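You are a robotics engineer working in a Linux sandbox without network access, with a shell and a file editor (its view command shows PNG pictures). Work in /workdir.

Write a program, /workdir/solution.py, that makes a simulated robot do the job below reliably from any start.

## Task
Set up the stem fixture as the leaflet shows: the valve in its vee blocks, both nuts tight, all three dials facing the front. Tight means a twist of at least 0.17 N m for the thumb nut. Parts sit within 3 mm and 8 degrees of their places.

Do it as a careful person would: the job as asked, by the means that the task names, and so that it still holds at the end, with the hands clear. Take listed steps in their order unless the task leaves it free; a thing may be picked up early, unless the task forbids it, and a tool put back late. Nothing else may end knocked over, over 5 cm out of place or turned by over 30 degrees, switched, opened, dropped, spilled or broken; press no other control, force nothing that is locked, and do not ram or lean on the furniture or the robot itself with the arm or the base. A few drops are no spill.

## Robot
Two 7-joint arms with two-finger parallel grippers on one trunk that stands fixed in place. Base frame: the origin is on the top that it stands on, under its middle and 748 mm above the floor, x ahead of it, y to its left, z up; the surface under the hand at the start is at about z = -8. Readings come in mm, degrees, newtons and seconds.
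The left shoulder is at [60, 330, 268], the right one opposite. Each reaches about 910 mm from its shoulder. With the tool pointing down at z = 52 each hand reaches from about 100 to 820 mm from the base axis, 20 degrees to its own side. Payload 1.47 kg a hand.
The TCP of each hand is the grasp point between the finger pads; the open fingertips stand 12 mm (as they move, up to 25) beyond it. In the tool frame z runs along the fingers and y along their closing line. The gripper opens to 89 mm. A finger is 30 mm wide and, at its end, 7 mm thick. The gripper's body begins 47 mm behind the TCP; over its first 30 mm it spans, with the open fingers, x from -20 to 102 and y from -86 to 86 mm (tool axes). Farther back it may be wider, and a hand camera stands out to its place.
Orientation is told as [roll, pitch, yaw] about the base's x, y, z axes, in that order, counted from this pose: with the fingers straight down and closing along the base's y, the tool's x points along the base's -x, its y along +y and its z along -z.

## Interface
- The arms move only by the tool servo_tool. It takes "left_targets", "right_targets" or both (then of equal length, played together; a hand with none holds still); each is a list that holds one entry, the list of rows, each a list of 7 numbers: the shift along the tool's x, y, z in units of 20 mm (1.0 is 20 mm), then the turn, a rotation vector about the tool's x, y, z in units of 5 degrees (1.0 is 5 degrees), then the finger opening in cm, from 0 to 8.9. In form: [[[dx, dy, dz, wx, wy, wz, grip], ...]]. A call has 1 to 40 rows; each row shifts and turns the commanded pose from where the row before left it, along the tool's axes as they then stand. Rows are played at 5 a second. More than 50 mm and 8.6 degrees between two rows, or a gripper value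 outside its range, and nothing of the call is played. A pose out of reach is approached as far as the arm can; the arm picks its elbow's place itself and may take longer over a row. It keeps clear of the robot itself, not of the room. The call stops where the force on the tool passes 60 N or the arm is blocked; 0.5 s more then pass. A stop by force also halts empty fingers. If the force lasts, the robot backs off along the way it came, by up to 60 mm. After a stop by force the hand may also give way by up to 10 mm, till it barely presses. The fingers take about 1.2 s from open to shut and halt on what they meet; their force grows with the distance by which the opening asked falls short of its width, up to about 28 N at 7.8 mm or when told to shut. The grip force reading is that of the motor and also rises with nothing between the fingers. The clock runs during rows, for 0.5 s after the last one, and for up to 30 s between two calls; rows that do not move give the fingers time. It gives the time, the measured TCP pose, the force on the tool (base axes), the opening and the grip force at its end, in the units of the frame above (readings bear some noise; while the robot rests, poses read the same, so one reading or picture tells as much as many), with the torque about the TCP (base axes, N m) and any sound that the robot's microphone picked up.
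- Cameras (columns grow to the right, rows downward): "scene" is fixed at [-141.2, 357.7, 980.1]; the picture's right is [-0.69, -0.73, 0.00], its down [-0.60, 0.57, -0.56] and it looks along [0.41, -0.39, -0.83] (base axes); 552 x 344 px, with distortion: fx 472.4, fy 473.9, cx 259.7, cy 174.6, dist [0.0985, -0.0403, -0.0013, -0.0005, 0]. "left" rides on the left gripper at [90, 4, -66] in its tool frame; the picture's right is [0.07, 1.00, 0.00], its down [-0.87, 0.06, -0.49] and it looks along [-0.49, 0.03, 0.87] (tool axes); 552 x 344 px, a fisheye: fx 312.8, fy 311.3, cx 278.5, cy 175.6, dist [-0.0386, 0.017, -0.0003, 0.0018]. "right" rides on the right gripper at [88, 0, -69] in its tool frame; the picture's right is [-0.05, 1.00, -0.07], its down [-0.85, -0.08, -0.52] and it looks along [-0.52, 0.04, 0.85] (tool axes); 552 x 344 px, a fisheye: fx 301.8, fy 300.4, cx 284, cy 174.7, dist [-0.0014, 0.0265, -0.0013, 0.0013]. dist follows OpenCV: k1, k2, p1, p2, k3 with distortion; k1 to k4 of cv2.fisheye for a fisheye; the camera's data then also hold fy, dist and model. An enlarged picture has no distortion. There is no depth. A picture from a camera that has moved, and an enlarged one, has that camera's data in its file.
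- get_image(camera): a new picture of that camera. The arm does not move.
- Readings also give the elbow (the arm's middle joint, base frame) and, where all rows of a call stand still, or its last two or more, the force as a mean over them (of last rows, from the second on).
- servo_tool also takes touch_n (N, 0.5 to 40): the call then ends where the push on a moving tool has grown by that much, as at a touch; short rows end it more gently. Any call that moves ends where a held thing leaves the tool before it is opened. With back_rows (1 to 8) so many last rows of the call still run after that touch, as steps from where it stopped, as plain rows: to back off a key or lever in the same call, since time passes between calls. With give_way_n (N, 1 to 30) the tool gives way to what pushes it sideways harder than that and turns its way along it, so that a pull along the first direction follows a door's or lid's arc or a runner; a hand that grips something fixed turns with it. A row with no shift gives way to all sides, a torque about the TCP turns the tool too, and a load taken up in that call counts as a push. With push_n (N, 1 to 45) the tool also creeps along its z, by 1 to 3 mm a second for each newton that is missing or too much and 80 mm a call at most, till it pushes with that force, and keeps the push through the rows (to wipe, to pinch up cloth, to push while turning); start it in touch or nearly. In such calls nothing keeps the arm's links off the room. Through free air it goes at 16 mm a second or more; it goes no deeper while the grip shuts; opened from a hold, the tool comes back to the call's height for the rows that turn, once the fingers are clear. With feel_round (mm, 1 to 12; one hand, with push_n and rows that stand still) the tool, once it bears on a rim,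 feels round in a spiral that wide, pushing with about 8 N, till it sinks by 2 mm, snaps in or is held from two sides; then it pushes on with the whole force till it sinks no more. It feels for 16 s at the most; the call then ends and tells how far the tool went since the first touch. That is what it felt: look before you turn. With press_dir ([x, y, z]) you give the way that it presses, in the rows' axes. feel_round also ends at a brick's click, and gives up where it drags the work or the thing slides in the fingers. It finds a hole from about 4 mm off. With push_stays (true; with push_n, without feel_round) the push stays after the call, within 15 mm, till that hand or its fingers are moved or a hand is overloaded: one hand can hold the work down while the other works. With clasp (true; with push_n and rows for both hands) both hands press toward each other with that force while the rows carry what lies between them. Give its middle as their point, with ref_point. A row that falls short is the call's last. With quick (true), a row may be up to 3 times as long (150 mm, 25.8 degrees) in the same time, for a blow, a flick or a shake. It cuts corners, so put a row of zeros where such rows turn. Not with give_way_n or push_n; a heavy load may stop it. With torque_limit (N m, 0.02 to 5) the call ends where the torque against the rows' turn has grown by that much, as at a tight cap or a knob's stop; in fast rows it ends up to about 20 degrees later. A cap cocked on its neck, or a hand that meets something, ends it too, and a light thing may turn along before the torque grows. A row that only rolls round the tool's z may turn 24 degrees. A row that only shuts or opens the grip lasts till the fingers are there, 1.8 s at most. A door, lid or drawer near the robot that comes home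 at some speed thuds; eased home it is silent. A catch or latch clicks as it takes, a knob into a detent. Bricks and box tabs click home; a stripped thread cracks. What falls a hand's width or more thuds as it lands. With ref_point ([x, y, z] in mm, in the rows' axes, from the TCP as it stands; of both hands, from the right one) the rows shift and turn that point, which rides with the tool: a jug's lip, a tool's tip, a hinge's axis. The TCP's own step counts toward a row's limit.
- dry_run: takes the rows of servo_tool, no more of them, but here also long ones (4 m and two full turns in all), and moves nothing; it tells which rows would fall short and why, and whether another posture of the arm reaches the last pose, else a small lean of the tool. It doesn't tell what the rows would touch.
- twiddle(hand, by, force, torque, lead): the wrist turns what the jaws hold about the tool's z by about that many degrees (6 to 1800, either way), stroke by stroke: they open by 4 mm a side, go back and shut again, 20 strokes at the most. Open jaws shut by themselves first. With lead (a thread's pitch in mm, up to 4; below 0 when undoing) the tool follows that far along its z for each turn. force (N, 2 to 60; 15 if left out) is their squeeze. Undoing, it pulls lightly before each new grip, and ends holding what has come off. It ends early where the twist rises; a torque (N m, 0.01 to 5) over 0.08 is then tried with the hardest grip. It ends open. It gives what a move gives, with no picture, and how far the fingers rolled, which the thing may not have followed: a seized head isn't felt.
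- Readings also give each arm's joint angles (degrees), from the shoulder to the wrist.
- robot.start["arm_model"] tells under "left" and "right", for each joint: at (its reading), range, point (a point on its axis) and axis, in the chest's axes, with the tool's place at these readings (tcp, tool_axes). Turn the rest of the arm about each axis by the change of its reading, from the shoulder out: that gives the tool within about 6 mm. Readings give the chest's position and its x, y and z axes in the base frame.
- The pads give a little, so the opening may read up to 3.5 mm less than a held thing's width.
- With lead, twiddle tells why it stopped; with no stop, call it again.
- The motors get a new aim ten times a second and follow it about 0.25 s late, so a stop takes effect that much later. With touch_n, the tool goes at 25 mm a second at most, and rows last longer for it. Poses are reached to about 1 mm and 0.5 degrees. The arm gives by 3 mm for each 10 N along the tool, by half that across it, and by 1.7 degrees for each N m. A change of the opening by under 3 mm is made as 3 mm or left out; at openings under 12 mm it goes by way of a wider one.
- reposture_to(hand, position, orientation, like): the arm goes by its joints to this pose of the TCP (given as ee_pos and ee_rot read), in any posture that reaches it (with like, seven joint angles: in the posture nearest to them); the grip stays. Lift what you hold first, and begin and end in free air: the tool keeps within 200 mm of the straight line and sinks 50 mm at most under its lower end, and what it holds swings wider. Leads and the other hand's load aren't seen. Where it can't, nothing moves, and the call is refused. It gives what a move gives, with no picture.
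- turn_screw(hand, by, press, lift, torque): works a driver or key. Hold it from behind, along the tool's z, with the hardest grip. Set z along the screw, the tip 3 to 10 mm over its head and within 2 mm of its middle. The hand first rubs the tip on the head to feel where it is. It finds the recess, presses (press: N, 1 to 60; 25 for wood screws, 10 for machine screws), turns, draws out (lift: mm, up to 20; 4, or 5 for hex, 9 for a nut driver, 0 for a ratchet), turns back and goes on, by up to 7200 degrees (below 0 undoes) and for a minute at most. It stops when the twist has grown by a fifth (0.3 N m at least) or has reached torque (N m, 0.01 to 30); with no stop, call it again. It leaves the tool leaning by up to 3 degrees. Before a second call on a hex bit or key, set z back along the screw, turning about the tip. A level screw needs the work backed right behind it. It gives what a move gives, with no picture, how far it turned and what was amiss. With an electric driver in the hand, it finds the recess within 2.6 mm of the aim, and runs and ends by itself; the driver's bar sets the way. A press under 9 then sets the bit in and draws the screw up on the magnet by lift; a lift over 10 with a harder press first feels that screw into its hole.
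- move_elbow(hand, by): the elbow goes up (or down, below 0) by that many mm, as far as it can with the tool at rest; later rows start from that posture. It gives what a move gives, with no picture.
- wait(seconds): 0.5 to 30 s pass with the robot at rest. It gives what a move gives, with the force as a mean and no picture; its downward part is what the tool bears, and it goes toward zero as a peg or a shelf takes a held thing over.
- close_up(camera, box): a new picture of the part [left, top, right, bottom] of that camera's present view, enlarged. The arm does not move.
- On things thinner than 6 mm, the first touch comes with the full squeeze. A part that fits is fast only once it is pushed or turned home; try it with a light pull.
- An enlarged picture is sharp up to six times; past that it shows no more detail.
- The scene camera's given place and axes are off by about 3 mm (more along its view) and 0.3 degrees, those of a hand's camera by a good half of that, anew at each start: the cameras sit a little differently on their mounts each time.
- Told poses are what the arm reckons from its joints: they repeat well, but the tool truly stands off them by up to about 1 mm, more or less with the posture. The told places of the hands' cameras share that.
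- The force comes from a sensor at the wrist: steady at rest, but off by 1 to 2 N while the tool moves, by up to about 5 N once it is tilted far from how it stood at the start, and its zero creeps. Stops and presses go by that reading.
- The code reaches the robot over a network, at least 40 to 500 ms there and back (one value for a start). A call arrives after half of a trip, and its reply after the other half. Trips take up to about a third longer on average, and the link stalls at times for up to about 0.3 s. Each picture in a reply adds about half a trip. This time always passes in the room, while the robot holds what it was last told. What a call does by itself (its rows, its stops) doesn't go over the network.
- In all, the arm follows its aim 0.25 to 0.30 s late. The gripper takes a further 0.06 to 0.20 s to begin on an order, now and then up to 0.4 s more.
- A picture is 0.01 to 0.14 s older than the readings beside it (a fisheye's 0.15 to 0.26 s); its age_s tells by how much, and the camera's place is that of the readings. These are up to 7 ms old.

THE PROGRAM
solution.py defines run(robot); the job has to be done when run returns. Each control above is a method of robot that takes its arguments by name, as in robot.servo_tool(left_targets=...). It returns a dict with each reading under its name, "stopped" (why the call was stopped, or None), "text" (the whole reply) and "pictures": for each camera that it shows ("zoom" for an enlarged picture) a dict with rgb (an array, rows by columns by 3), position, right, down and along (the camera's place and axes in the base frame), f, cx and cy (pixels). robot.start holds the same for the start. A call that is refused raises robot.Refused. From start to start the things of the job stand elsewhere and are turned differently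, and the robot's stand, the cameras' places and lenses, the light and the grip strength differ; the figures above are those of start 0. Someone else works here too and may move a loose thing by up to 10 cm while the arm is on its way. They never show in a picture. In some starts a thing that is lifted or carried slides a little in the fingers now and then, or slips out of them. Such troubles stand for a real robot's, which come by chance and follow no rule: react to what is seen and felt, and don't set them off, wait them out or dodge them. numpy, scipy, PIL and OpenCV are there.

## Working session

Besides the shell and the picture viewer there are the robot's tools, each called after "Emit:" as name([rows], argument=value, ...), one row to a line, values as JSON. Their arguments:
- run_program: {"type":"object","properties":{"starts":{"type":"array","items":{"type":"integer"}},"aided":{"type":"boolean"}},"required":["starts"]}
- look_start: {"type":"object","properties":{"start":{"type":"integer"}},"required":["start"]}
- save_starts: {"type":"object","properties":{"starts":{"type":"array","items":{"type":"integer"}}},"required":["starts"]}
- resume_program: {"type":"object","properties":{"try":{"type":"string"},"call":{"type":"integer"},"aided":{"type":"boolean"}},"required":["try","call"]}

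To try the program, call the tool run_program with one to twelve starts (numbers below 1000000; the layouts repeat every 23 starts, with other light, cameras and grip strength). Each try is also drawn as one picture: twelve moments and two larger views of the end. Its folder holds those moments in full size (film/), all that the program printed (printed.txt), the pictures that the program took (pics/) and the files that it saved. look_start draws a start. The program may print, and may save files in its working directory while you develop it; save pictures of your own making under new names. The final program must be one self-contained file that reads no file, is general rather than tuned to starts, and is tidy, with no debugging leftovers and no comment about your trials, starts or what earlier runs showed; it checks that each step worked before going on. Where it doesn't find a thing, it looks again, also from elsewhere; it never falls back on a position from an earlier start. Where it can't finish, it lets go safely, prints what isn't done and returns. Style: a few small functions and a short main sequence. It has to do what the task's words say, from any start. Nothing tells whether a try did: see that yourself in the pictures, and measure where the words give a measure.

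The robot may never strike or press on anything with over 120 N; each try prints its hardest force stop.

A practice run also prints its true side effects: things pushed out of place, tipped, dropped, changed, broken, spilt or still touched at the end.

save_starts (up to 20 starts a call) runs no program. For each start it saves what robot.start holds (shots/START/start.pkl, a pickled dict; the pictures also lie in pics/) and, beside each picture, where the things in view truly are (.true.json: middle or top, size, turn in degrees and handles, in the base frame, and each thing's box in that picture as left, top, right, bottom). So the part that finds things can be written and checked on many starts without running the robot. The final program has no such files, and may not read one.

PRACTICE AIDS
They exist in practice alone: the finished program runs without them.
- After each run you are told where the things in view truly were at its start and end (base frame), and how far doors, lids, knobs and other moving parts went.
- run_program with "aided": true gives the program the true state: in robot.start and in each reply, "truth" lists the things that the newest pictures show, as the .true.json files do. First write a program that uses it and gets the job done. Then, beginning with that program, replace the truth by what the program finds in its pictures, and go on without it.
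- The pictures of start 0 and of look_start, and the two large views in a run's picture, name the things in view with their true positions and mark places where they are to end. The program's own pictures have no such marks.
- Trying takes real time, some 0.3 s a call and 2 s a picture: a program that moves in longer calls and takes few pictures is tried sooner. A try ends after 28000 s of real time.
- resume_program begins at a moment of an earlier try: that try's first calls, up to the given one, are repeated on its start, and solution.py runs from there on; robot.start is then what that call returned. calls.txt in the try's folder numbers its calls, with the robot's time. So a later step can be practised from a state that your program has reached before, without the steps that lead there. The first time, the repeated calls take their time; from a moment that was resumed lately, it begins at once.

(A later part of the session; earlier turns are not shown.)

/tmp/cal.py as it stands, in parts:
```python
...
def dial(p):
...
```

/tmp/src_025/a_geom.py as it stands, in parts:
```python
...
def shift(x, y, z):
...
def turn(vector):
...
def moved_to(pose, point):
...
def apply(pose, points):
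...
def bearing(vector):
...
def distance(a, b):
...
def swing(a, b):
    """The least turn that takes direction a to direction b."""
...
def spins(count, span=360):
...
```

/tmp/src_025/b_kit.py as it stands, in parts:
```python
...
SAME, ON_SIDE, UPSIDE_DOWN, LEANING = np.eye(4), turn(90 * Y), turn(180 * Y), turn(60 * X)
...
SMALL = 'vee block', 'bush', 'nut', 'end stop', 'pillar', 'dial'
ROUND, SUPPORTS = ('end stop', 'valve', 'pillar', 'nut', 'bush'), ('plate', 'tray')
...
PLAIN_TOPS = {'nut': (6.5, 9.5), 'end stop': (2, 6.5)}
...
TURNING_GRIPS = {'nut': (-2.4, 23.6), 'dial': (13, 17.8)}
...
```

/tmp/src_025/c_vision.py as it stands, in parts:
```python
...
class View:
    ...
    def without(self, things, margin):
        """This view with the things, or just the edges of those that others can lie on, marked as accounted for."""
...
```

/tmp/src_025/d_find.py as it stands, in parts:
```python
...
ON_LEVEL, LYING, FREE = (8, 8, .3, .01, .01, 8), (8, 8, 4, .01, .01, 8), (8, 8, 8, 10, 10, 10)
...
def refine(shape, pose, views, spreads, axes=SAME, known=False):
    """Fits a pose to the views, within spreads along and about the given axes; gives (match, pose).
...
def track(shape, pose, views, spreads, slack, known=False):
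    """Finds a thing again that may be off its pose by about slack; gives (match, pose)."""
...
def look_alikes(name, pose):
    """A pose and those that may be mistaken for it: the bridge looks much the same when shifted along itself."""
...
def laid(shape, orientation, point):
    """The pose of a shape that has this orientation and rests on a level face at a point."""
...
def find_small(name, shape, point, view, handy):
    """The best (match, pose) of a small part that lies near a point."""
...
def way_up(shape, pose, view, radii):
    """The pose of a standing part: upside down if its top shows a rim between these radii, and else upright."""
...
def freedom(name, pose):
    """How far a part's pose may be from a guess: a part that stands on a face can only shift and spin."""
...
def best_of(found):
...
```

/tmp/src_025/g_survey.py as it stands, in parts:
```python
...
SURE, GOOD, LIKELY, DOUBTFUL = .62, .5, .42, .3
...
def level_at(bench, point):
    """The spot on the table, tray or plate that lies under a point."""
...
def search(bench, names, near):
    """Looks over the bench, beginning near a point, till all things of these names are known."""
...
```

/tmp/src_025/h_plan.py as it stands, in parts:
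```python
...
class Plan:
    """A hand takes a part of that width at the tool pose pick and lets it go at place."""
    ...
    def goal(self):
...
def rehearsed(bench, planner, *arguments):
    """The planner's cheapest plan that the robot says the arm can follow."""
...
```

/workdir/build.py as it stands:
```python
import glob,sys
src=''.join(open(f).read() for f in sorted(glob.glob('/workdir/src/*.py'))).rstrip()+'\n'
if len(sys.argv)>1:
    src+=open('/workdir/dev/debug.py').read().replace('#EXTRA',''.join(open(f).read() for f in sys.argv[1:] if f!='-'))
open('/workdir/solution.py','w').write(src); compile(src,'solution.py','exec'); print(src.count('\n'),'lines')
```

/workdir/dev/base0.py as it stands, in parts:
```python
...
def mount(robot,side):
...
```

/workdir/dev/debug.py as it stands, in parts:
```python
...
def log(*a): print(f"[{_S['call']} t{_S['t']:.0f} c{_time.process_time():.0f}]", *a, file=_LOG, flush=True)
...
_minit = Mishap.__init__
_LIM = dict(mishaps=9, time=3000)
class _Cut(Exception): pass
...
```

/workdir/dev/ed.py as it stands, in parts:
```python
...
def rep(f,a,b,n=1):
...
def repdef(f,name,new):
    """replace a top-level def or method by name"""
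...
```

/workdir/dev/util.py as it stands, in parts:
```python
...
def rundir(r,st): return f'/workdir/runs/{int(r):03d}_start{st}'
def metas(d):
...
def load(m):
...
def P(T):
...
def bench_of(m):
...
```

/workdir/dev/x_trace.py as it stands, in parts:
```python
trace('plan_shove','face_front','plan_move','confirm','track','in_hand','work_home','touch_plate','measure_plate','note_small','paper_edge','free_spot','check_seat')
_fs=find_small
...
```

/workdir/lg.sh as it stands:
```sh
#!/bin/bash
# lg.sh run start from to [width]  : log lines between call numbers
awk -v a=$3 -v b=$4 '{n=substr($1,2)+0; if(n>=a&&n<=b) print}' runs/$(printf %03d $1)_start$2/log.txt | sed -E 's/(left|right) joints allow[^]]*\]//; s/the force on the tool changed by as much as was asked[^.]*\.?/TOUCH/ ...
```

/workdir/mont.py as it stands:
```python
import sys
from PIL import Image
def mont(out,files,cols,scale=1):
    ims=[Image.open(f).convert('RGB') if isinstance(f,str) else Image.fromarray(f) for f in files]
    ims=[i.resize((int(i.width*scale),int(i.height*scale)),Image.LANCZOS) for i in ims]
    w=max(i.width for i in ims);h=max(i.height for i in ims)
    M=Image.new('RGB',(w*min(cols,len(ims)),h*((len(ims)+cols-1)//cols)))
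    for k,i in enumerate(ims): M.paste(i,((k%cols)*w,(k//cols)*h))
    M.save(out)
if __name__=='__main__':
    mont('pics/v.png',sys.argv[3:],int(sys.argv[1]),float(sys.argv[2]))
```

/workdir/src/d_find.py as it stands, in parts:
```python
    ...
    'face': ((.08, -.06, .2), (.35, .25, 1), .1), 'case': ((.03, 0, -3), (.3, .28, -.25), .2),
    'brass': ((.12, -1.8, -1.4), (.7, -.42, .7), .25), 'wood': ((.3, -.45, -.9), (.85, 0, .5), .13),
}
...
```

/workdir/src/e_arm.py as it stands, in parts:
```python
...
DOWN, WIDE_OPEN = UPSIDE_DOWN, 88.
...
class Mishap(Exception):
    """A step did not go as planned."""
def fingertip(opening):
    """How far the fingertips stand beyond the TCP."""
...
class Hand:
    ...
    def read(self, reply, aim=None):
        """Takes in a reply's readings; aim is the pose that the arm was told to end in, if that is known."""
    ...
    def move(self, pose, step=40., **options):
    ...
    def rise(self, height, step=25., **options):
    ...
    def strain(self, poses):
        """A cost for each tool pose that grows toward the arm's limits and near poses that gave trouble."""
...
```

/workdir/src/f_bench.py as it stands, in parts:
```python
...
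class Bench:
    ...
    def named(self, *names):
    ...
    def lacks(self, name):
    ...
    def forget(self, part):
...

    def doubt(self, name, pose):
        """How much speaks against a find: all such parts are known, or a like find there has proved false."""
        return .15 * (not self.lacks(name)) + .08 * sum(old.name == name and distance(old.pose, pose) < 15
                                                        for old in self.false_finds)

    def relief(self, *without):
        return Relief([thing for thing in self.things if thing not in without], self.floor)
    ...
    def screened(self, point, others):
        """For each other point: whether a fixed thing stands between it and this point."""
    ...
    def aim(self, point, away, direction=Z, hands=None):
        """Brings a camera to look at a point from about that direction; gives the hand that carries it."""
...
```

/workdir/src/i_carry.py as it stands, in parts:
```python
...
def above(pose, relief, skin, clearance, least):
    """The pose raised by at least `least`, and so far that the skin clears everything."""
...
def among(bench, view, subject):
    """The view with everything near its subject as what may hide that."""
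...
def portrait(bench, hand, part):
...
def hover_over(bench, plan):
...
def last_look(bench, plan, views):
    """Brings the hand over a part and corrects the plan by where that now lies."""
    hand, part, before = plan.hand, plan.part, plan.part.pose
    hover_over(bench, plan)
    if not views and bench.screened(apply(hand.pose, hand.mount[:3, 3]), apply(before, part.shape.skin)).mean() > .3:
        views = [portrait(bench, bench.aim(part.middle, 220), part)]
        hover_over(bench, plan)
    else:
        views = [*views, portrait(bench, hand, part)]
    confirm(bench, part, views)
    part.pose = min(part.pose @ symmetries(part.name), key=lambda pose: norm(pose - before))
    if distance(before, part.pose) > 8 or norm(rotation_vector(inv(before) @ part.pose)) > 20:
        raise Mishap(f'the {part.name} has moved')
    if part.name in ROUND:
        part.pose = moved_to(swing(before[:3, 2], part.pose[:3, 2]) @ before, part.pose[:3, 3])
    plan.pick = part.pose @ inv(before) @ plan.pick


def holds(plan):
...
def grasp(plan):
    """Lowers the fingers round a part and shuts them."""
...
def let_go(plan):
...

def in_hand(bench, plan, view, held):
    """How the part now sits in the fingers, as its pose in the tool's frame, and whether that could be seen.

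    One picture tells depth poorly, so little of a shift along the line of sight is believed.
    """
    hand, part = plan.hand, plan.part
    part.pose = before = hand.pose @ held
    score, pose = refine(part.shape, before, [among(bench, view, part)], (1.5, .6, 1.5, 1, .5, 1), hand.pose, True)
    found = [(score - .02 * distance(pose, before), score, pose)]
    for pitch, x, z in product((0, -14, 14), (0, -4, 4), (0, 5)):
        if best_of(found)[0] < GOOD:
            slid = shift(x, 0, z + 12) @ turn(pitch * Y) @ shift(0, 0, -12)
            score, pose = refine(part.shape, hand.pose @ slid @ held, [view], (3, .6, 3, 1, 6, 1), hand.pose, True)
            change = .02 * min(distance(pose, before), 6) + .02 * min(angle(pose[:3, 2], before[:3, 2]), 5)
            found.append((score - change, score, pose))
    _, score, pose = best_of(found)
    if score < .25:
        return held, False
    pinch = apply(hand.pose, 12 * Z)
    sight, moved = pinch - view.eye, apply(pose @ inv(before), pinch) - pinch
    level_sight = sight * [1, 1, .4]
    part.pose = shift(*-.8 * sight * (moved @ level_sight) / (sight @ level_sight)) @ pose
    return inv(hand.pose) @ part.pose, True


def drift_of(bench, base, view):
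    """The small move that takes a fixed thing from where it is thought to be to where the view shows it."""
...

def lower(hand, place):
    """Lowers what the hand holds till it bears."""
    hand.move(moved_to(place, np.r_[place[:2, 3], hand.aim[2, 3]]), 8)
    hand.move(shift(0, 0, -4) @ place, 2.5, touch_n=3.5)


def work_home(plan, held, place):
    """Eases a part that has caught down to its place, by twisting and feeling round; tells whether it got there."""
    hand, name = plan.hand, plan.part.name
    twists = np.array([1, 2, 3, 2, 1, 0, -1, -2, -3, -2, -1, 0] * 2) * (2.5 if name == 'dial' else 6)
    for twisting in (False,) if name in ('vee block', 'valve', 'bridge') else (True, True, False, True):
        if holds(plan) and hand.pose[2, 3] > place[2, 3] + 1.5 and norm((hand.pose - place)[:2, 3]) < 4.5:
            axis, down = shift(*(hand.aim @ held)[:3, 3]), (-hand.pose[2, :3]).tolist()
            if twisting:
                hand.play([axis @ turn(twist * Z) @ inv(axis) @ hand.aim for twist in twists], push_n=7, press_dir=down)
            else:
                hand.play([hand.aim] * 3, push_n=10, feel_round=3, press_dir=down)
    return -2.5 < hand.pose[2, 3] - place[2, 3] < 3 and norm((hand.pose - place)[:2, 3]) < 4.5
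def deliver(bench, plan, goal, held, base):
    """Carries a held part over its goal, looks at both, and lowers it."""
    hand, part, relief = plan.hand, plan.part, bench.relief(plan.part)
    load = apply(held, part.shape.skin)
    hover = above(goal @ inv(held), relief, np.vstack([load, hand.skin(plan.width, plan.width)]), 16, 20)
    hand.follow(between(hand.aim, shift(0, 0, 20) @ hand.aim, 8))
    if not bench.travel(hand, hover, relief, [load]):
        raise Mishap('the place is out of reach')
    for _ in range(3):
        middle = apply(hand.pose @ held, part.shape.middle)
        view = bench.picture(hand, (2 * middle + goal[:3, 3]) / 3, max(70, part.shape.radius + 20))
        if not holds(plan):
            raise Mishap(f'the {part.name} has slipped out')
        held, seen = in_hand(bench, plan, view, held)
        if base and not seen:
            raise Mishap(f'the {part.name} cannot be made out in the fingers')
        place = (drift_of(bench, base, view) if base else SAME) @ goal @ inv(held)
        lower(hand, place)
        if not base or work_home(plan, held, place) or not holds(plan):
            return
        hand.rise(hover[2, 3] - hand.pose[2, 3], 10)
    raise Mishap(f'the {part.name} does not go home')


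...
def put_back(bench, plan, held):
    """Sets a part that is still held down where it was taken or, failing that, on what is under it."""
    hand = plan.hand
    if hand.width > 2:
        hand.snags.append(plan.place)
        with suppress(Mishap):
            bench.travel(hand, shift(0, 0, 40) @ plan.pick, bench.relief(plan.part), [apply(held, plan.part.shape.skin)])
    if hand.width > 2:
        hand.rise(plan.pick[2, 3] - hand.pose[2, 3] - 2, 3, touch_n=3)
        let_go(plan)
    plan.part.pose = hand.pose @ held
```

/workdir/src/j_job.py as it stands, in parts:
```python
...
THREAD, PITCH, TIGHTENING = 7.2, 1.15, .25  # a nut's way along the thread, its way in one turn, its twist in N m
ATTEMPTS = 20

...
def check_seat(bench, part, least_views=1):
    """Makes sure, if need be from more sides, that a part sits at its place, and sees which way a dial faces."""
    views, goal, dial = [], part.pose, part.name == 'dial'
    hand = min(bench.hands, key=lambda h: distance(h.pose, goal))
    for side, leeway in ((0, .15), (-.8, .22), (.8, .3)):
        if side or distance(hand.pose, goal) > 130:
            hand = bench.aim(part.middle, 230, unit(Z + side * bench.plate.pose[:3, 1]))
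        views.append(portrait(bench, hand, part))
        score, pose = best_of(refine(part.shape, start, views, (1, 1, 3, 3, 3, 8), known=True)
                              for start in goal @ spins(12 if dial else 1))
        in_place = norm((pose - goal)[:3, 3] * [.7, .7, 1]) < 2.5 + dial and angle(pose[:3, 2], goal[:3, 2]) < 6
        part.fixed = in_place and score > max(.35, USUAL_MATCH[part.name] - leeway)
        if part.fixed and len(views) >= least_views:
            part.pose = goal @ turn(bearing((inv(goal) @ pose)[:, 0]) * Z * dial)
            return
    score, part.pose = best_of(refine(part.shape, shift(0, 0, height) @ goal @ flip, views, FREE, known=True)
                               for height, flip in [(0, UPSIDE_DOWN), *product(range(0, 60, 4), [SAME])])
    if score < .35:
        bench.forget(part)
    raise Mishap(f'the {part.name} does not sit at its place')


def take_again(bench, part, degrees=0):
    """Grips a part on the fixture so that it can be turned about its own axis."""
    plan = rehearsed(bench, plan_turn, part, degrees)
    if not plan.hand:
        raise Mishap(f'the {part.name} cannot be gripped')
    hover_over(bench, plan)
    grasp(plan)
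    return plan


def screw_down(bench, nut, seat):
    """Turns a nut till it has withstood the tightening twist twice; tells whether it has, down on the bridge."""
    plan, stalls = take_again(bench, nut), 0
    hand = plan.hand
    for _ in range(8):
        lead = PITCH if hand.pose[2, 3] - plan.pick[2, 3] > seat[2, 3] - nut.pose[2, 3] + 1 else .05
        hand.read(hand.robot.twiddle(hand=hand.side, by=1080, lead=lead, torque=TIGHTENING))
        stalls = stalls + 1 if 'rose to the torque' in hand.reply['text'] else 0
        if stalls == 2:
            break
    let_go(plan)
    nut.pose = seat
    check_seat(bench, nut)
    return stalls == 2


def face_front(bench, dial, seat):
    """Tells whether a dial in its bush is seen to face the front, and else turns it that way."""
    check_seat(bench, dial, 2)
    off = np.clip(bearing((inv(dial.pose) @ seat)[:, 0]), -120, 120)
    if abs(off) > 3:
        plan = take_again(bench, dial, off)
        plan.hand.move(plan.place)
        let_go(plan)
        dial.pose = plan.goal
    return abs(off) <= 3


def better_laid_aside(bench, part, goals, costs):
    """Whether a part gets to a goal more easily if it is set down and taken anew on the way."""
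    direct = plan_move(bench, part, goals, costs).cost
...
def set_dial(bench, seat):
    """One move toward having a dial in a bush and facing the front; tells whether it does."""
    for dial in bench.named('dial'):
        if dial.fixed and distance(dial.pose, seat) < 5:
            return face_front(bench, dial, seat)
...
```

```bash
cd /workdir && head -c 600 runs/026_start61/calls.txt; ./lg.sh 26 61 509 572 200 | grep -v 'refine\|plan_move\| err \|track\|small\|free_spot\| pic \|move_elbow' | head -60; ./lg.sh 26 61 870 890 200 | grep -v 'refine\|plan_move\| err \|track\|small\|free_spot\| pic \|move_elbow'; for f in runs/02[1-6]_start*/log.txt; do n=$(grep -c 'MISHAP.*held thing' $f); [ $n -gt 0 ] && echo -n "${f:5:11}:$n "; done
```

```text
1 0.1 s dry_run
2 1.7 s servo_tool
3 3.4 s servo_tool
4 5.2 s servo_tool
5 5.3 s dry_run
6 6.9 s servo_tool
7 8.5 s servo_tool
8 10.1 s servo_tool
9 11.7 s servo_tool
10 13.3 s servo_tool
11 14.9 s servo_tool
12 16.6 s servo_tool
13 18.2 s servo_tool
14 19.6 s servo_tool
15 20.6 s wait
16 20.7 s close_up
17 21.8 s wait
18 21.8 s close_up
19 25.7 s dry_run
20 29.9 s servo_tool
21 30.0 s dry_run
22 34.2 s servo_tool
23 35.2 s wait
24 35.3 s close_up
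25 35.5 s dry_run
26 38.9 s servo_tool
27 39.9 s wait
28 40.0 s close_up
29 40.8 s dry_run
30 45.9 s servo_tool
31 47.1 s move_elbow
32 47.2 s dry_r[509] check_seat [vee block(288.1 98.1 24.5|x-92 z0/96)] -> None
[509] STEP 2 end stop -78.9
[511] . r 28 [158.5 -601.2 329.5] [0 0 -170] F [-0.9 0.5 -0.4] w 88.5 
[515] . l 18 [434.1 325.4 75.5] [0 0 179] F [-0.2 -0.2 0. ] w 88.5 
[517] confirm [end stop(432.3 324.8 8.5|x-1 z0/-40) [v90]] -> None
[518] . l 1 [434. 325.6 75.5] [0 0 179] F [-0.1 -0.1 0.3] w 27.3 
[519] . l 1 [431.8 325. 70.2] [0 0 179] F [-0.1 -0.2 0.2] w 27.3 
[520] . l 12 {'touch_n': 4} [431.5 324.8 25.6] [0 0 179] F [0. -0.3 0.3] w 27.3 
[521] . l 1 [432.6 325.1 25.6] [0 0 179] F [-0.4 -0.2 0.4] w 18.5 
[522] . l 3 [431.5 324.7 45.6] [0 0 179] F [-0.2 0.1 -0.8] w 18.5 
[524] . l 18 [412.1 300.6 94.4] [0 0 164] F [-0.3 0. 0.4] w 0.0 @5 the held thing left the tool; the commanded pose is now the measured one
[524] MISHAP @5 the held thing left the tool; the commanded pose is now the measured one
[525] . l 1 [412.4 300.7 94.4] [0 0 165] F [0. 0. 0.4] w 0.0 
[527] . l 11 [434.4 267.7 331.8] [-4 5 159] F [-0.2 0.1 0.2] w 87.8 
[534] . l 11 [432.1 325.4 75.6] [0 0 180] F [-0.3 0.2 0.7] w 87.8 
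[536] confirm [end stop(431.6 325.1 8.5|x1 z0/-30) [v93]] -> None
[537] . l 1 [432.1 325.4 75.1] [0 0 180] F [0.1 0.2 0.2] w 28.0 
[538] . l 1 [431.9 325.2 69.8] [0 0 180] F [-0.1 0.2 0. ] w 28.0 
[539] . l 12 {'touch_n': 4} [431.5 324.9 25.1] [0 0 180] F [-0.2 0.2 0.4] w 28.0 
[540] . l 1 [431.7 324.8 25.9] [0 0 180] F [-0.6 0. 0.4] w 18.5 
[541] . l 3 [431.3 325.1 45.9] [0 0 180] F [0. 0.1 -0.6] w 18.5 
[543] . l 19 [373. 264. 93.8] [0 0 139] F [0. 0.1 0.5] w 0.0 @9 the held thing left the tool; the commanded pose is now the measured one
[543] MISHAP @9 the held thing left the tool; the commanded pose is now the measured one
[544] . l 1 [372.8 264.1 93.7] [0 0 139] F [0.1 -0.1 0.3] w 0.0 
[546] . l 11 [375.6 226.2 331.5] [-3 4 119] F [-0.3 0.2 0.4] w 87.5 
[554] . l 11 [430.5 211.1 75.4] [0 0 166] F [0.2 0.1 0.2] w 87.5 
[556] confirm [end stop(428.6 211.5 8.5|x1 z0/-50) [v97]] -> None
[557] . l 1 [429.8 211.4 75.7] [0 0 166] F [-0.1 0.4 0.5] w 27.6 
[558] . l 1 [428.6 211.9 70.9] [0 0 166] F [-0.3 -0.2 0.5] w 27.6 
[559] . l 12 {'touch_n': 4} [428.5 211.9 25.4] [0 0 166] F [-0.1 0.1 0.7] w 27.6 
[560] . l 1 [428.3 211.9 25.2] [0 0 166] F [-0.2 -0.1 0.5] w 18.5 
[561] . l 3 [428.6 211.4 45.6] [0 0 166] F [0. 0. -0.9] w 18.5 
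[563] . l 16 [291.8 219.4 83.3] [0 0 88] F [0. 0. -0.8] w 18.5 
[565] in_hand [[0.94 end stop(292.0 219.1 67.1|x-77 z0/-64) left 18.75 (428.6 211.5 25.5|x-14 z180/132) (291.8 219.0 44.3|x-92 z180/-84)] v98 (0.4 0.3 16.7|x-15 z180/0)] -> [(0.2 -0.2 16.1|x-15 z180/2
[565] drift [0. 0.3 0.1] 0.01
[566] . l 1 [292. 219.4 83. ] [0 0 88] F [-0.2 0.1 -0.5] w 18.5 
[567] . l 18 {'touch_n': 3.5} [291.8 219.6 43.8] [0 0 88] F [-0.7 0.1 0.9] w 17.8 @18 TOUCH
[567] work_home [[0.94 end stop(292.0 219.1 67.1|x-77 z0/-64) left 18.75 (428.6 211.5 25.5|x-14 z180/132) (291.8 219.0 44.3|x-92 z180/-84)] (0.2 -0.2 16.1|x-15 z180/2) (291.7 219.6 43.5|x-92 z180/-94)
[568] . l 1 [291.7 219.6 43.8] [0 0 88] F [-0.1 -0.2 0.3] w 27.6 
[569] . l 5 [291.7 219.1 98.9] [0 0 88] F [-0.3 -0.2 0.1] w 27.6 
[570] . l 1 [291.9 219.1 98.8] [0 0 88] F [-0.4 -0.3 0.2] w 87.8 
[572] check_seat [end stop(291.8 219.0 27.3|x-77 z0/96)] -> None
[572] STEP 3 end stop 67.7
[871] . r 22 [157.6 -601.8 329.1] [0 0 -170] F [-0.5 0.8 -0.2] w 88.5 
[875] . l 27 [207.2 -47. 72.9] [0 38 176] F [0. -0.1 -0.3] w 87.8 
[878] confirm [dial(211.6 -46.4 -1.1|x-94 z90/176) [v136 v137 v138]] -> None cpu 4.5
[879] . l 1 [206.7 -46.7 72.9] [0 37 176] F [-0.4 -0.1 -0.2] w 46.9 
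[880] . l 1 [206.1 -46.2 68.2] [0 37 176] F [0.1 0.2 -0.1] w 46.5 
[881] . l 12 {'touch_n': 4} [206.8 -45.4 23. ] [0 38 176] F [0. -0.2 -0.3] w 46.5 
[882] . l 1 [206.7 -45.9 23.1] [0 38 176] F [-0.5 0.2 -0.1] w 35.7 
[883] . l 3 [206.3 -46.1 43.1] [0 38 176] F [-0.3 0. -0.5] w 2.8 @3 the held thing left the tool; the commanded pose is now the measured one
[883] MISHAP @3 the held thing left the tool; the commanded pose is now the measured one
021_start24:2 021_start34:1 021_start43:1 023_start29:2 023_start31:1 023_start38:1 024_start45:2 024_start46:2 024_start55:1 026_start59:2 026_start61:7 
```

```bash
cd /workdir && cat > /tmp/e.py <<'E'
exec(open('/workdir/dev/ed.py').read())
rep('d_find',"'brass': ((.12, -1.8, -1.4), (.7, -.42, .7), .25)","'brass': ((.12, -3.5, -1.7), (.75, -.42, .7), .25)")
repdef('f_bench','doubt','''
    def doubt(self, name, pose):
        """How much speaks against a find: all such parts are known, or a like find there has proved false."""
        false = sum(old.name == name and distance(old.pose, pose) < 15 for old in self.false_finds)
        return .15 * (not self.lacks(name)) + .08 * min(false, 3)
''')
repdef('i_carry','confirm','''
def relocate(bench, part, views):
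    """Brings a part's pose up to date, also if it lies another way up; tells whether the views show it."""
    score, pose = best_of(track(part.shape, start, views, freedom(part.name, start), 10, part.name == 'valve')
                          for start in look_alikes(part.name, part.pose))
    found = [(score + .06 + .05 * (freedom(part.name, pose) == ON_LEVEL), score, pose)]
    for view, handy in product(views[-2:], (True, False)) if part.name in SMALL and score < SURE else ():
        _, guess = find_small(part.name, part.shape, level_at(bench, part.middle), view.without(view.screens, 1), handy)
        if guess is not None:
            score, pose = refine(part.shape, guess, views, freedom(part.name, guess))
            found.append((score + .05 * (freedom(part.name, pose) == ON_LEVEL), score, pose))
    _, score, pose = best_of(found)
    if score < .35:
        return False
    part.pose = pose
    if part.name in PLAIN_TOPS and freedom(part.name, pose) == ON_LEVEL:
        part.pose = way_up(part.shape, pose, views[-1], np.multiply(PLAIN_TOPS[part.name], bench.scale))
    if part.name == 'dial' and abs(pose[2, 1]) > .97:
        flat = laid(part.shape, swing(pose[:3, 1], pose[2, 1] * Z) @ pose, level_at(bench, part.middle))
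        _, part.pose = best_of([(.7 * score, pose), track(part.shape, flat, views, ON_LEVEL, 10)])
    return True


def confirm(bench, part, views):
    """Finds a part in the views or else by a look from above; forgets it if it is gone."""
    if not (relocate(bench, part, views) or relocate(bench, part, [portrait(bench, bench.aim(part.middle, 260), part)])):
        bench.forget(part)
        bench.false_finds.append(part)
        raise Mishap(f'the {part.name} is not where it was')
''')
rep('i_carry','''    if not views and bench.screened(apply(hand.pose, hand.mount[:3, 3]), apply(before, part.shape.skin)).mean() > .3:
        views = [portrait(bench, bench.aim(part.middle, 220), part)]
        hover_over(bench, plan)
    else:
        views = [*views, portrait(bench, hand, part)]
    confirm(bench, part, views)
''','''    hover = hand.pose
    confirm(bench, part, [*views, portrait(bench, hand, part)])
    if distance(hand.pose, hover) > 3:
        hover_over(bench, plan)
''')
repdef('i_carry','lower','''
def lower(hand, place):
    """Lowers what the hand holds till it bears; gives the height by which it stays short."""
    hand.move(moved_to(place, np.r_[place[:2, 3], hand.aim[2, 3]]), 8)
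    hand.move(shift(0, 0, -4) @ place, 2.5, touch_n=3.5)
    return hand.pose[2, 3] - place[2, 3]


def feel_for_bush(hand, goal, held):
    """Lowers a dial till its tip is in the bush; gives its pose in the tool's frame, whose pitch is hard to see."""
    for pitch in (0, 4, -4, 8, -8):
        pitched = moved_to(turn(pitch * Y) @ held, held[:3, 3])
        if (short := lower(hand, goal @ inv(pitched))) < 27:
            return pitched
        hand.rise(max(48 - short, 5), 10)
    raise Mishap('the dial does not find its bush')
''')
rep('i_carry','''    for _ in range(3):
        middle''','''    for _ in range(1 if part.name == 'dial' else 3):
        middle''')
rep('i_carry','''        place = (drift_of(bench, base, view) if base else SAME) @ goal @ inv(held)
        lower(hand, place)
        if not base or work_home(plan, held, place) or not holds(plan):
''','''        target = drift_of(bench, base, view) @ goal if base else goal
        if base and part.name == 'dial':
            held = feel_for_bush(hand, target, held)
        else:
            lower(hand, target @ inv(held))
        if not base or work_home(plan, held, target @ inv(held)) or not holds(plan):
''')
repdef('h_plan','plan_turn','''
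def plan_turn(bench, part, goal):
    """The cheapest way to turn a part at its place to a goal, with a grip from straight above."""
    height, width = np.multiply(TURNING_GRIPS[part.name], bench.scale)
    tools = shift(0, 0, height + fingertip(width)) @ spins(24 if part.name in ROUND else 2) @ DOWN
    picks, places, plans = part.pose @ tools, goal @ tools, [Plan()]
    for hand in bench.hands:
        costs = hand.strain(picks) + hand.strain(places) + .15 * hand.parked
        plans.append(Plan(costs.min(), part, hand, width, picks[costs.argmin()], places[costs.argmin()]))
    return min(plans, key=lambda plan: plan.cost)
''')
E
python3 /tmp/e.py && cat > /tmp/t4.py <<'E'
exec(open('/workdir/dev/util.py').read())
ms=metas(rundir(26,53)); m=ms[132]; b=bench_of(m); part=min(b.named('dial'),key=lambda t:norm(t.middle-m['point']))
views=[among(b,load(ms[n]),part) for n in (132,133,134)]
for sp in ((1,1,3,3,3,8),(3,3,3,6,6,8),FREE):
    r=[refine(part.shape,s,views,sp,known=True) for s in part.pose@spins(12)]
    print([round(x[0],2) for x in r], P(best_of(r)[1]), apply(best_of(r)[1],part.shape.middle))
t=time.time(); r=[track(part.shape,s,views,FREE,10,True) for s in part.pose@spins(12)]
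print([round(x[0],2) for x in r], P(best_of(r)[1]), apply(best_of(r)[1],part.shape.middle),time.time()-t)
E
python3 /tmp/t4.py
```

```text
[np.float64(0.09), np.float64(0.09), np.float64(0.23), np.float64(0.13), np.float64(0.09), np.float64(0.11), np.float64(0.08), np.float64(0.09), np.float64(0.14), np.float64(0.14), np.float64(0.09), np.float64(0.09)] (301.4 -187.8 111.3|x-30 z3/90) [ 301.39 -188.67   93.15]
[np.float64(0.1), np.float64(0.1), np.float64(0.32), np.float64(0.14), np.float64(0.09), np.float64(0.11), np.float64(0.09), np.float64(0.12), np.float64(0.15), np.float64(0.15), np.float64(0.09), np.float64(0.11)] (301.6 -186.9 111.9|x-33 z5/102) [ 301.96 -188.64   93.84]
[np.float64(0.11), np.float64(0.1), np.float64(0.29), np.float64(0.15), np.float64(0.1), np.float64(0.11), np.float64(0.12), np.float64(0.13), np.float64(0.15), np.float64(0.16), np.float64(0.09), np.float64(0.12)] (301.6 -187.0 111.8|x-34 z8/-5) [ 299.03 -186.76   93.85]
[np.float64(0.15), np.float64(0.16), np.float64(0.55), np.float64(0.16), np.float64(0.1), np.float64(0.11), np.float64(0.16), np.float64(0.17), np.float64(0.3), np.float64(0.18), np.float64(0.13), np.float64(0.14)] (302.1 -186.5 113.3|x-35 z8/87) [ 301.95 -188.98   95.32] 8.703644752502441
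```

```bash
cd /workdir && cat > /tmp/e.py <<'E'
exec(open('/workdir/dev/ed.py').read())
rep('j_job','''    score, part.pose = best_of(refine(part.shape, shift(0, 0, height) @ goal @ flip, views, FREE, known=True)
                               for height, flip in [(0, UPSIDE_DOWN), *product(range(0, 60, 4), [SAME])])
''','''    starts = [shift(0, 0, height) @ goal for height in range(0, 60, 4)] + list(goal @ (spins(12) if dial else [UPSIDE_DOWN]))
    score, part.pose = best_of(track(part.shape, start, views, FREE, 10, True) for start in starts)
''')
repdef('j_job','take_again','''
def take_again(bench, part, goal):
    """Grips a part on the fixture so that it can be turned to a goal."""
    plan = rehearsed(bench, plan_turn, part, goal)
    if not plan.hand:
        raise Mishap(f'the {part.name} cannot be gripped')
    hover_over(bench, plan)
    grasp(plan)
    return plan
''')
rep('j_job','take_again(bench, nut), 0','take_again(bench, nut, nut.pose), 0')
repdef('j_job','face_front','''
def face_front(bench, dial, seat):
    """Tells whether a dial is seen to stand straight in its bush and face the front, and else turns it that way."""
    if dial.fixed:
        check_seat(bench, dial, 2)
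    off = bearing((inv(seat) @ dial.pose)[:, 0])
    if dial.fixed and abs(off) <= 3:
        return True
    plan = take_again(bench, dial, seat @ turn((off - np.clip(off, -120, 120)) * Z))
    plan.hand.move(plan.place)
    let_go(plan)
    dial.pose, dial.fixed = plan.goal, True
    return False
''')
rep('j_job','''        if dial.fixed and distance(dial.pose, seat) < 5:''','''        if distance(dial.pose, seat) < 7:''')
rep('j_job','ATTEMPTS = 20','ATTEMPTS = 30')
rep('dev/debug.py','mishaps=9, time=3000','mishaps=18, time=4200')
rep('dev/x_trace.py',"'confirm',","'confirm','lower',")
E
python3 /tmp/e.py; ./lg.sh 26 53 338 400 200 | grep -v 'refine\|plan_move\| err \|track\|small\|free_spot\| pic \|move_elbow'; grep -n '^\[36[0-9] ' runs/026_start53/log.txt | grep refine | cut -c1-120 | head -22
```

```text
[338] check_seat [pillar(299.9 -299.5 41.9|x74 z0/48)] -> None
[338] STEP 7 bridge 0
[342] . l 23 [443.6 262.9 73.8] [0 0 108] F [0.7 0. -0.1] w 88.3 
[344] confirm [bridge(445.3 261.5 2.2|x108 z0/-72) [v64]] -> None
[345] . l 1 [443.7 262.7 73.7] [0 0 108] F [0.9 0. -0.1] w 39.2 
[346] . l 1 [444.8 261.4 68.5] [0 0 108] F [0.8 0.3 0. ] w 39.2 
[347] . l 12 {'touch_n': 4} [445. 261.6 23.9] [0 0 109] F [1.1 0.1 0.2] w 39.2 
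[348] . l 1 [444.9 261.6 24.1] [0 0 108] F [1. 0.4 0.4] w 31.7 
[349] . l 3 [445.2 261.2 44.6] [0 0 108] F [1.1 0. -1.8] w 31.7 
[351] . l 20 [300.5 -189.7 141.5] [0 0 89] F [0.8 0.1 -2.1] w 31.7 
[353] in_hand [[1.55 bridge(301.2 -189.7 119.7|x89 z0/20) left 30.90 (445.3 261.5 24.3|x-72 z180/108) (301.4 -189.9 95.9|x-91 z180/-132)] v65 (0.3 -0.3 21.9|x-180 z180/180)] -> [(0.3 -0.5 22.0|x-180 z
[353] drift [-0. -1.2 0.1] 0.15
[354] . l 1 [301.2 -190.2 142.2] [0 0 89] F [0.7 0.4 -2. ] w 31.7 
[355] . l 20 {'touch_n': 3.5} [301.5 -190.8 95.9] [0 0 89] F [0.5 0.3 -0.8] w 31.7 @20 TOUCH
[355] work_home [[1.55 bridge(301.2 -189.7 119.7|x89 z0/20) left 30.90 (445.3 261.5 24.3|x-72 z180/108) (301.4 -189.9 95.9|x-91 z180/-132)] (0.3 -0.5 22.0|x-180 z180/-166) (300.8 -190.8 95.9|x-91 z180
[356] . l 1 [301.6 -190.8 96. ] [0 0 90] F [0.9 0.3 -0.2] w 40.3 
[357] . l 5 [301.1 -190.8 151.2] [0 0 90] F [0.8 0.3 0. ] w 40.3 
[358] . l 1 [300.8 -190.8 150.7] [0 0 90] F [0.9 0.2 0. ] w 88.0 
[362] . l 8 [256.5 -132.3 201. ] [-23 15 73] F [1.1 0.3 0.1] w 88.0 
[366] . l 13 [351.5 -156.4 207.5] [23 -11 142] F [0.9 -0.1 0.1] w 88.0 
[368] MISHAP the bridge does not sit at its place
[370] . l 13 [267.7 -133.7 183.7] [-20 15 74] F [1. -0.3 0.2] w 88.0 
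[374] . l 10 [315.8 -139.7 188.9] [17 10 125] F [0.9 -0.3 0. ] w 88.0 
[376] confirm [bridge(301.5 -254.7 69.4|x89 z7/100) [v69 v70]] -> None cpu 5.3
[378] . l 31 [159.9 602.8 327.9] [0 0 170] F [0.9 -0.1 -0.2] w 88.0 
[382] . r 17 [300.7 -252.6 135.8] [1 -7 -91] F [0. -0.4 -0.2] w 88.0 
[384] confirm [bridge(301.2 -254.9 69.4|x89 z7/114) [v69 v70 v71]] -> None cpu 7.4
[385] . r 1 [300.9 -252.8 136.2] [1 -6 -91] F [-0.2 -0.6 -0.2] w 39.7 
[386] . r 1 [298.3 -253.8 130.9] [3 -6 -91] F [-0.4 -0.7 -0.9] w 39.7 
[387] . r 12 {'touch_n': 4} [300.8 -253. 86.6] [3 -6 -91] F [-0.1 -0.6 -0.5] w 39.7 
[388] . r 1 [300.8 -253.1 86.4] [3 -6 -91] F [-0.5 -0.5 -0.5] w 32.3 
[389] . r 3 [300.8 -253.3 106.3] [3 -6 -91] F [-0.2 -0.6 -2.6] w 32.3 
[391] . r 5 [301.6 -190. 136.7] [0 0 -91] F [-0.4 -0.5 -2.5] w 32.3 
[393] in_hand [[1.05 bridge(301.7 -190.1 119.3|x89 z0/-172) right 30.90 (300.4 -253.0 85.9|x89 z173/-66) (301.4 -189.9 90.4|x89 z180/-132)] v72 (0.1 -0.5 17.1|x-0 z180/129)] -> [(0.3 -0.1 17.5|x0 z180
[393] drift [-0.6 -0.5 0. ] 0.10
[394] . r 1 [300.6 -190.8 136.9] [0 0 -91] F [-0.1 -0.7 -2.7] w 32.3 
[395] . r 20 {'touch_n': 3.5} [300.9 -190.8 92.2] [0 0 -91] F [-0.4 -0.8 -1.9] w 32.3 @20 TOUCH
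[395] work_home [[1.05 bridge(301.7 -190.1 119.3|x89 z0/-172) right 30.90 (300.4 -253.0 85.9|x89 z173/-66) (301.4 -189.9 90.4|x89 z180/-132)] (0.3 -0.1 17.5|x0 z180/124) (300.8 -190.7 91.3|x89 z180/-3
[396] . r 1 [301. -190.7 92.3] [0 0 -90] F [-0.2 -0.7 -0.2] w 40.0 
[397] . r 5 [300.7 -190.9 147.8] [0 0 -90] F [-0.3 -0.6 -0.8] w 40.0 
[398] . r 1 [300.8 -190.9 147.6] [0 0 -90] F [-0.5 -0.8 -0.9] w 87.7 
[400] check_seat [bridge(301.4 -189.9 73.8|x89 z0/48)] -> None
[400] STEP 8 nut -105.0
538:[360 t560 c56]     refine seat 0.44 shift [-0.   0.7 -1.1] turn [0.  0.  0.6]
542:[364 t563 c57]     refine seat 0.37 shift [0.1 0.2 0.7] turn [ 1.5 -1.6  0.6]
546:[368 t568 c57]     refine seat 0.31 shift [ 0.7  0.6 -0.3] turn [ 0.6 -0.8 -0. ]
547:[368 t568 c57]     refine seat 0.55 shift [  1.1   1.1 -12.4] turn [-6.7 -0.9 -0.1]
548:[368 t568 c57]     refine seat 0.55 shift [  1.1   1.1 -12.4] turn [-6.7 -0.9 -0.1]
549:[368 t568 c57]     refine seat 0.54 shift [  1.    1.2 -16. ] turn [-6.5 -1.4 -0. ]
550:[368 t568 c58]     refine seat 0.32 shift [-0.4  1.5 -5.4] turn [ 3.4 -6.9  1.1]
551:[368 t568 c58]     refine seat 0.32 shift [-0.6  1.8 -8.8] turn [ 3.2 -7.3  1.2]
552:[368 t568 c58]     refine seat 0.28 shift [ -1.8   1.7 -10.5] turn [ 4.5 -9.2  1.8]
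553:[368 t568 c58]     refine seat 0.27 shift [ -3.5   1.4 -11.4] turn [ 5.9 -7.7  2.5]
554:[368 t568 c58]     refine seat 0.20 shift [ -3.8  -1.1 -11.9] turn [3.7 0.4 3.2]
555:[368 t568 c59]     refine seat 0.17 shift [-2.6  0.2 -3.7] turn [-5.9 11.4 -1.3]
556:[368 t568 c59]     refine seat 0.12 shift [-2.8  0.1 -1.2] turn [-1.8 11.3 -1.4]
557:[368 t568 c59]     refine seat 0.11 shift [3.1 2.2 1.6] turn [ 3.9 11.6 -5.1]
558:[368 t568 c59]     refine seat 0.11 shift [ 4.5  0.6 -1. ] turn [ 3.4  9.4 -5.3]
559:[368 t568 c59]     refine seat 0.17 shift [ 8.5 -0.9 -0.5] turn [-1.8  3.1 -1.7]
560:[368 t568 c59]     refine seat 0.20 shift [10.   0.5 -2.1] turn [-4.7 -6.  -1.8]
561:[368 t568 c60]     refine seat 0.09 shift [0.5 1.9 4.2] turn [-0.1  0.8 -4. ]
562:[368 t568 c60]     refine seat 0.13 shift [-2.  -0.7  7.3] turn [ 3.2 -7.3 -1.9]
```

```bash
cd /workdir && grep -n '^\[3[45][34] ' runs/026_start53/log.txt | grep 'refine\|track' | cut -c1-170 | head -22;  python3 dv.py 26 53 460 150 64,65,66
```

```text
506:[344 t533 c55] track [ (476.0 167.9 2.1|x108 z0/-72) [v64] [8 8 0.30 0.01 0.01 8] 10 False] -> [0.67 (473.1 177.7 2.2|x108 z0/-72)] cpu 0.1
507:[344 t533 c55] track [ (469.6 186.9 2.1|x108 z0/-72) [v64] [8 8 0.30 0.01 0.01 8] 10 False] -> [0.61 (466.5 197.6 2.2|x108 z0/-72)] cpu 0.1
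508:[344 t533 c56] track [ (463.3 205.9 2.1|x108 z0/-72) [v64] [8 8 0.30 0.01 0.01 8] 10 False] -> [0.70 (458.9 220.5 2.2|x108 z0/-72)] cpu 0.1
509:[344 t533 c56] track [ (457.0 224.9 2.1|x108 z0/-72) [v64] [8 8 0.30 0.01 0.01 8] 10 False] -> [0.70 (458.9 220.5 2.2|x108 z0/-72)] cpu 0.1
510:[344 t533 c56] track [ (450.6 243.8 2.1|x108 z0/-72) [v64] [8 8 0.30 0.01 0.01 8] 10 False] -> [0.80 (445.3 261.5 2.2|x108 z0/-72)] cpu 0.1
511:[344 t533 c56] track [ (444.3 262.8 2.1|x108 z0/-72) [v64] [8 8 0.30 0.01 0.01 8] 10 False] -> [0.80 (445.3 261.5 2.2|x108 z0/-72)] cpu 0.1
512:[344 t533 c56] track [ (437.9 281.8 2.1|x108 z0/-72) [v64] [8 8 0.30 0.01 0.01 8] 10 False] -> [0.79 (444.7 263.3 2.2|x108 z0/-73)] cpu 0.1
513:[344 t533 c56] track [ (431.6 300.7 2.1|x108 z0/-72) [v64] [8 8 0.30 0.01 0.01 8] 10 False] -> [0.64 (430.4 306.2 2.2|x108 z0/-73)] cpu 0.1
514:[344 t533 c56] track [ (425.3 319.7 2.1|x108 z0/-72) [v64] [8 8 0.30 0.01 0.01 8] 10 False] -> [0.63 (430.4 306.1 2.2|x108 z0/-73)] cpu 0.1
515:[344 t533 c56] track [ (418.9 338.7 2.1|x108 z0/-72) [v64] [8 8 0.30 0.01 0.01 8] 10 False] -> [0.51 (423.9 325.6 2.2|x108 z0/-73)] cpu 0.1
516:[344 t533 c56] track [ (412.6 357.6 2.1|x108 z0/-72) [v64] [8 8 0.30 0.01 0.01 8] 10 False] -> [0.44 (416.8 347.0 2.2|x108 z0/-73)] cpu 0.1
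527:[353 t548 c56]     refine in_hand 0.55 shift [ 0.2 -0.1 -0. ] turn [-0.1  0.  -0. ]
64 [('ridge', [444.0, 263.0, 2.0], 0, -72.0)]
65 [('valve', [301.0, -184.0, 45.0], 90, -1.0)]
66 [('valve', [301.0, -184.0, 45.0], 90, -62.0)]
```

View /workdir/pics/v.png

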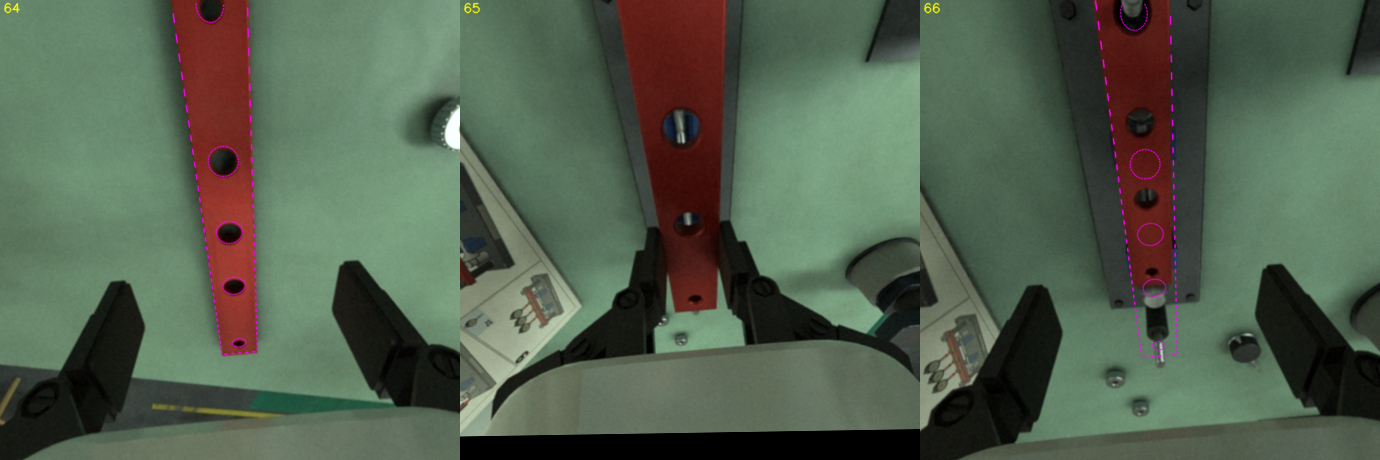

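```bash
cd /workdir && cat > /tmp/t5.py <<'E'
exec(open('/workdir/dev/util.py').read())
for d in sorted(glob.glob('/workdir/runs/02[346]_start*')):
    ms=metas(d)
    for m in ms:
        if 'deliver' in m['caller'] and m['radius']>100:
            b=bench_of(m); part=b.named('bridge')[0]; v=among(b,load(m),part)
            L=[l for l in open(d+'/log.txt') if l.startswith('[%d '%m['call']) and ' in_hand [' in l][0]
            import re
            x=re.search(r'bridge\(([-\d.]+) ([-\d.]+) ([-\d.]+)\|x(-?\d+) z(\d+)',L).groups(); x=list(map(float,x))
            before=shift(*x[:3])@turn(x[3]*Z)
            r=[track(part.shape,s,[v],ON_LEVEL,10,True) for s in look_alikes('bridge',before)]
            near=max(s for s,p in r if distance(p,before)<6); far=best_of((s,p) for s,p in r if distance(p,before)>6)
            print(d[-11:],m['n'],'tilt',x[4],'%.2f %.2f %.0f'%(near,far[0],distance(far[1],before)),'<<<' if far[0]>near-.03 else '')
E
python3 /tmp/t5.py
```

```text
023_start25 67 tilt 0.0 0.81 0.65 7 
023_start26 64 tilt 0.0 0.63 0.70 43 <<<
023_start26 65 tilt 14.0 0.37 0.33 39 
023_start26 66 tilt 13.0 0.35 0.36 19 <<<
023_start29 60 tilt 0.0 0.79 0.63 7 
023_start31 66 tilt 0.0 0.86 0.66 15 
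023_start33 71 tilt 0.0 0.80 0.66 7 
023_start34 63 tilt 0.0 0.78 0.65 42 Traceback (most recent call last):
  File "/tmp/t5.py", line 12, in <module>
    near=max(s for s,p in r if distance(p,before)<6); far=best_of((s,p) for s,p in r if distance(p,before)>6)
ValueError: max() iterable argument is empty
```

```bash
cd /workdir && sed -i 's/near=max(s for s,p in r if distance(p,before)<6)/near=max([s for s,p in r if distance(p,before)<6] or [0])/; s/if distance(p,before)>6)/if distance(p,before)>12)/' /tmp/t5.py && python3 /tmp/t5.py 2>&1 | tr '\n' ';'
```

```text
023_start25 67 tilt 0.0 0.81 0.61 45 ;023_start26 64 tilt 0.0 0.63 0.70 43 <<<;023_start26 65 tilt 14.0 0.37 0.33 39 ;023_start26 66 tilt 13.0 0.35 0.36 19 <<<;023_start29 60 tilt 0.0 0.79 0.59 42 ;023_start31 66 tilt 0.0 0.86 0.66 15 ;023_start33 71 tilt 0.0 0.80 0.60 44 ;023_start34 63 tilt 0.0 0.78 0.65 42 ;023_start36 66 tilt 11.0 0.00 0.37 21 <<<;023_start38 63 tilt 0.0 0.74 0.64 44 ;023_start39 68 tilt 0.0 0.81 0.71 45 ;024_start26 80 tilt 0.0 0.77 0.65 43 ;024_start40 68 tilt 0.0 0.81 0.65 43 ;024_start41 56 tilt 0.0 0.73 0.57 44 ;024_start42 60 tilt 0.0 0.74 0.60 40 ;024_start44 66 tilt 0.0 0.77 0.63 44 ;024_start45 67 tilt 0.0 0.76 0.60 45 ;024_start46 66 tilt 0.0 0.78 0.64 43 ;024_start47 58 tilt 0.0 0.83 0.62 43 ;024_start50 73 tilt 0.0 0.81 0.66 15 ;024_start51 92 tilt 0.0 0.77 0.64 42 ;024_start55 62 tilt 0.0 0.67 0.58 46 ;024_start57 90 tilt 0.0 0.81 0.62 43 ;026_start26 71 tilt 0.0 0.79 0.62 43 ;026_start44 62 tilt 0.0 0.75 0.63 16 ;026_start48 66 tilt 0.0 0.78 0.62 45 ;026_start52 73 tilt 0.0 0.80 0.61 43 ;026_start53 65 tilt 0.0 0.53 0.69 64 <<<;026_start53 72 tilt 0.0 0.74 0.62 16 ;026_start54 71 tilt 0.0 0.70 0.59 45 ;026_start56 65 tilt 0.0 0.80 0.62 44 ;026_start57 76 tilt 0.0 0.71 0.61 43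 ;026_start58 76 tilt 0.0 0.78 0.59 45 ;026_start59 73 tilt 8.0 0.41 0.39 20 <<<;026_start60 66 tilt 0.0 0.82 0.64 43 ;026_start61 117 tilt 0.0 0.83 0.60 42 ;
```

```bash
cd /workdir && cat > /tmp/e.py <<'E'
exec(open('/workdir/dev/ed.py').read())
rep('i_carry','''def in_hand(bench, plan, view, held):''','''def slid_along(bridge, view):
    """How far a view shows the bridge to have slid along itself."""
    found = [refine(bridge.shape, bridge.pose @ shift(x, 0, 0), [view], (5, .6, 1.5, 1, 4, 1), bridge.pose, True)
             for x in range(-96, 97, 8)]
    _, pose = best_of((score - .05 * (distance(pose, bridge.pose) > 8), pose) for score, pose in found)
    return (inv(bridge.pose) @ pose)[0, 3] * (distance(pose, bridge.pose) > 8)


def in_hand(bench, plan, view, held):''')
rep('i_carry','''    part.pose = before = hand.pose @ held
    score, pose = refine(part.shape, before, [among(bench, view, part)], (1.5, .6, 1.5, 1, .5, 1), hand.pose, True)
''','''    part.pose = hand.pose @ held
    view = among(bench, view, part)
    if part.name == 'bridge':
        held = held @ shift(slid_along(part, view), 0, 0)
    before = hand.pose @ held
    score, pose = refine(part.shape, before, [view], (1.5, .6, 1.5, 1, .5, 1), hand.pose, True)
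''')
E
python3 /tmp/e.py; cat > /tmp/t5.py <<'E'
exec(open('/workdir/dev/util.py').read())
import re
for d in sorted(glob.glob('/workdir/runs/02[346]_start*')):
    ms=metas(d)
    for m in ms:
        if 'deliver' in m['caller'] and m['radius']>100:
            b=bench_of(m); part=b.named('bridge')[0]
            L=[l for l in open(d+'/log.txt') if l.startswith('[%d '%m['call']) and ' in_hand [' in l][0]
            x=re.search(r'v\d+ \(([-\d.]+) ([-\d.]+) ([-\d.]+)\|x(-?\d+) z(\d+)/(-?\d+)',L).groups(); x=list(map(float,x))
            if x[4]<175: continue
            part.pose=m['tool']@shift(*x[:3])@turn(x[3]*Z); v=among(b,load(m),part)
            print(d[-11:],m['n'],'%.1f'%slid_along(part,v),end='; ')
E
python3 /tmp/t5.py
```

```text
023_start25 67 0.0; 023_start26 64 -43.2; 023_start26 65 0.0; 023_start29 60 0.0; 023_start31 66 -0.0; 023_start33 71 0.0; 023_start34 63 0.0; 023_start38 63 -0.0; 023_start39 68 0.0; 024_start26 80 0.0; 024_start40 68 0.0; 024_start41 56 0.0; 024_start42 60 -0.0; 024_start44 66 0.0; 024_start45 67 0.0; 024_start46 66 0.0; 024_start47 58 -0.0; 024_start50 73 0.0; 024_start51 92 0.0; 024_start55 62 -0.0; 024_start57 90 0.0; 026_start26 71 0.0; 026_start44 62 0.0; 026_start48 66 0.0; 026_start52 73 0.0; 026_start53 65 -64.3; 026_start53 72 0.0; 026_start54 71 0.0; 026_start56 65 0.0; 026_start57 76 -0.0; 026_start58 76 0.0; 026_start60 66 -0.0; 026_start61 117 -0.0; 
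```

```bash
cd /workdir && python3 build.py dev/x_trace.py && python3 -c "import ast;ast.parse(open('solution.py').read())" && du -sh runs && df -h . | tail -1
```

```text
2023 lines
5.5G	runs
/dev/vda        252G  7.5G   74G  10% /
```

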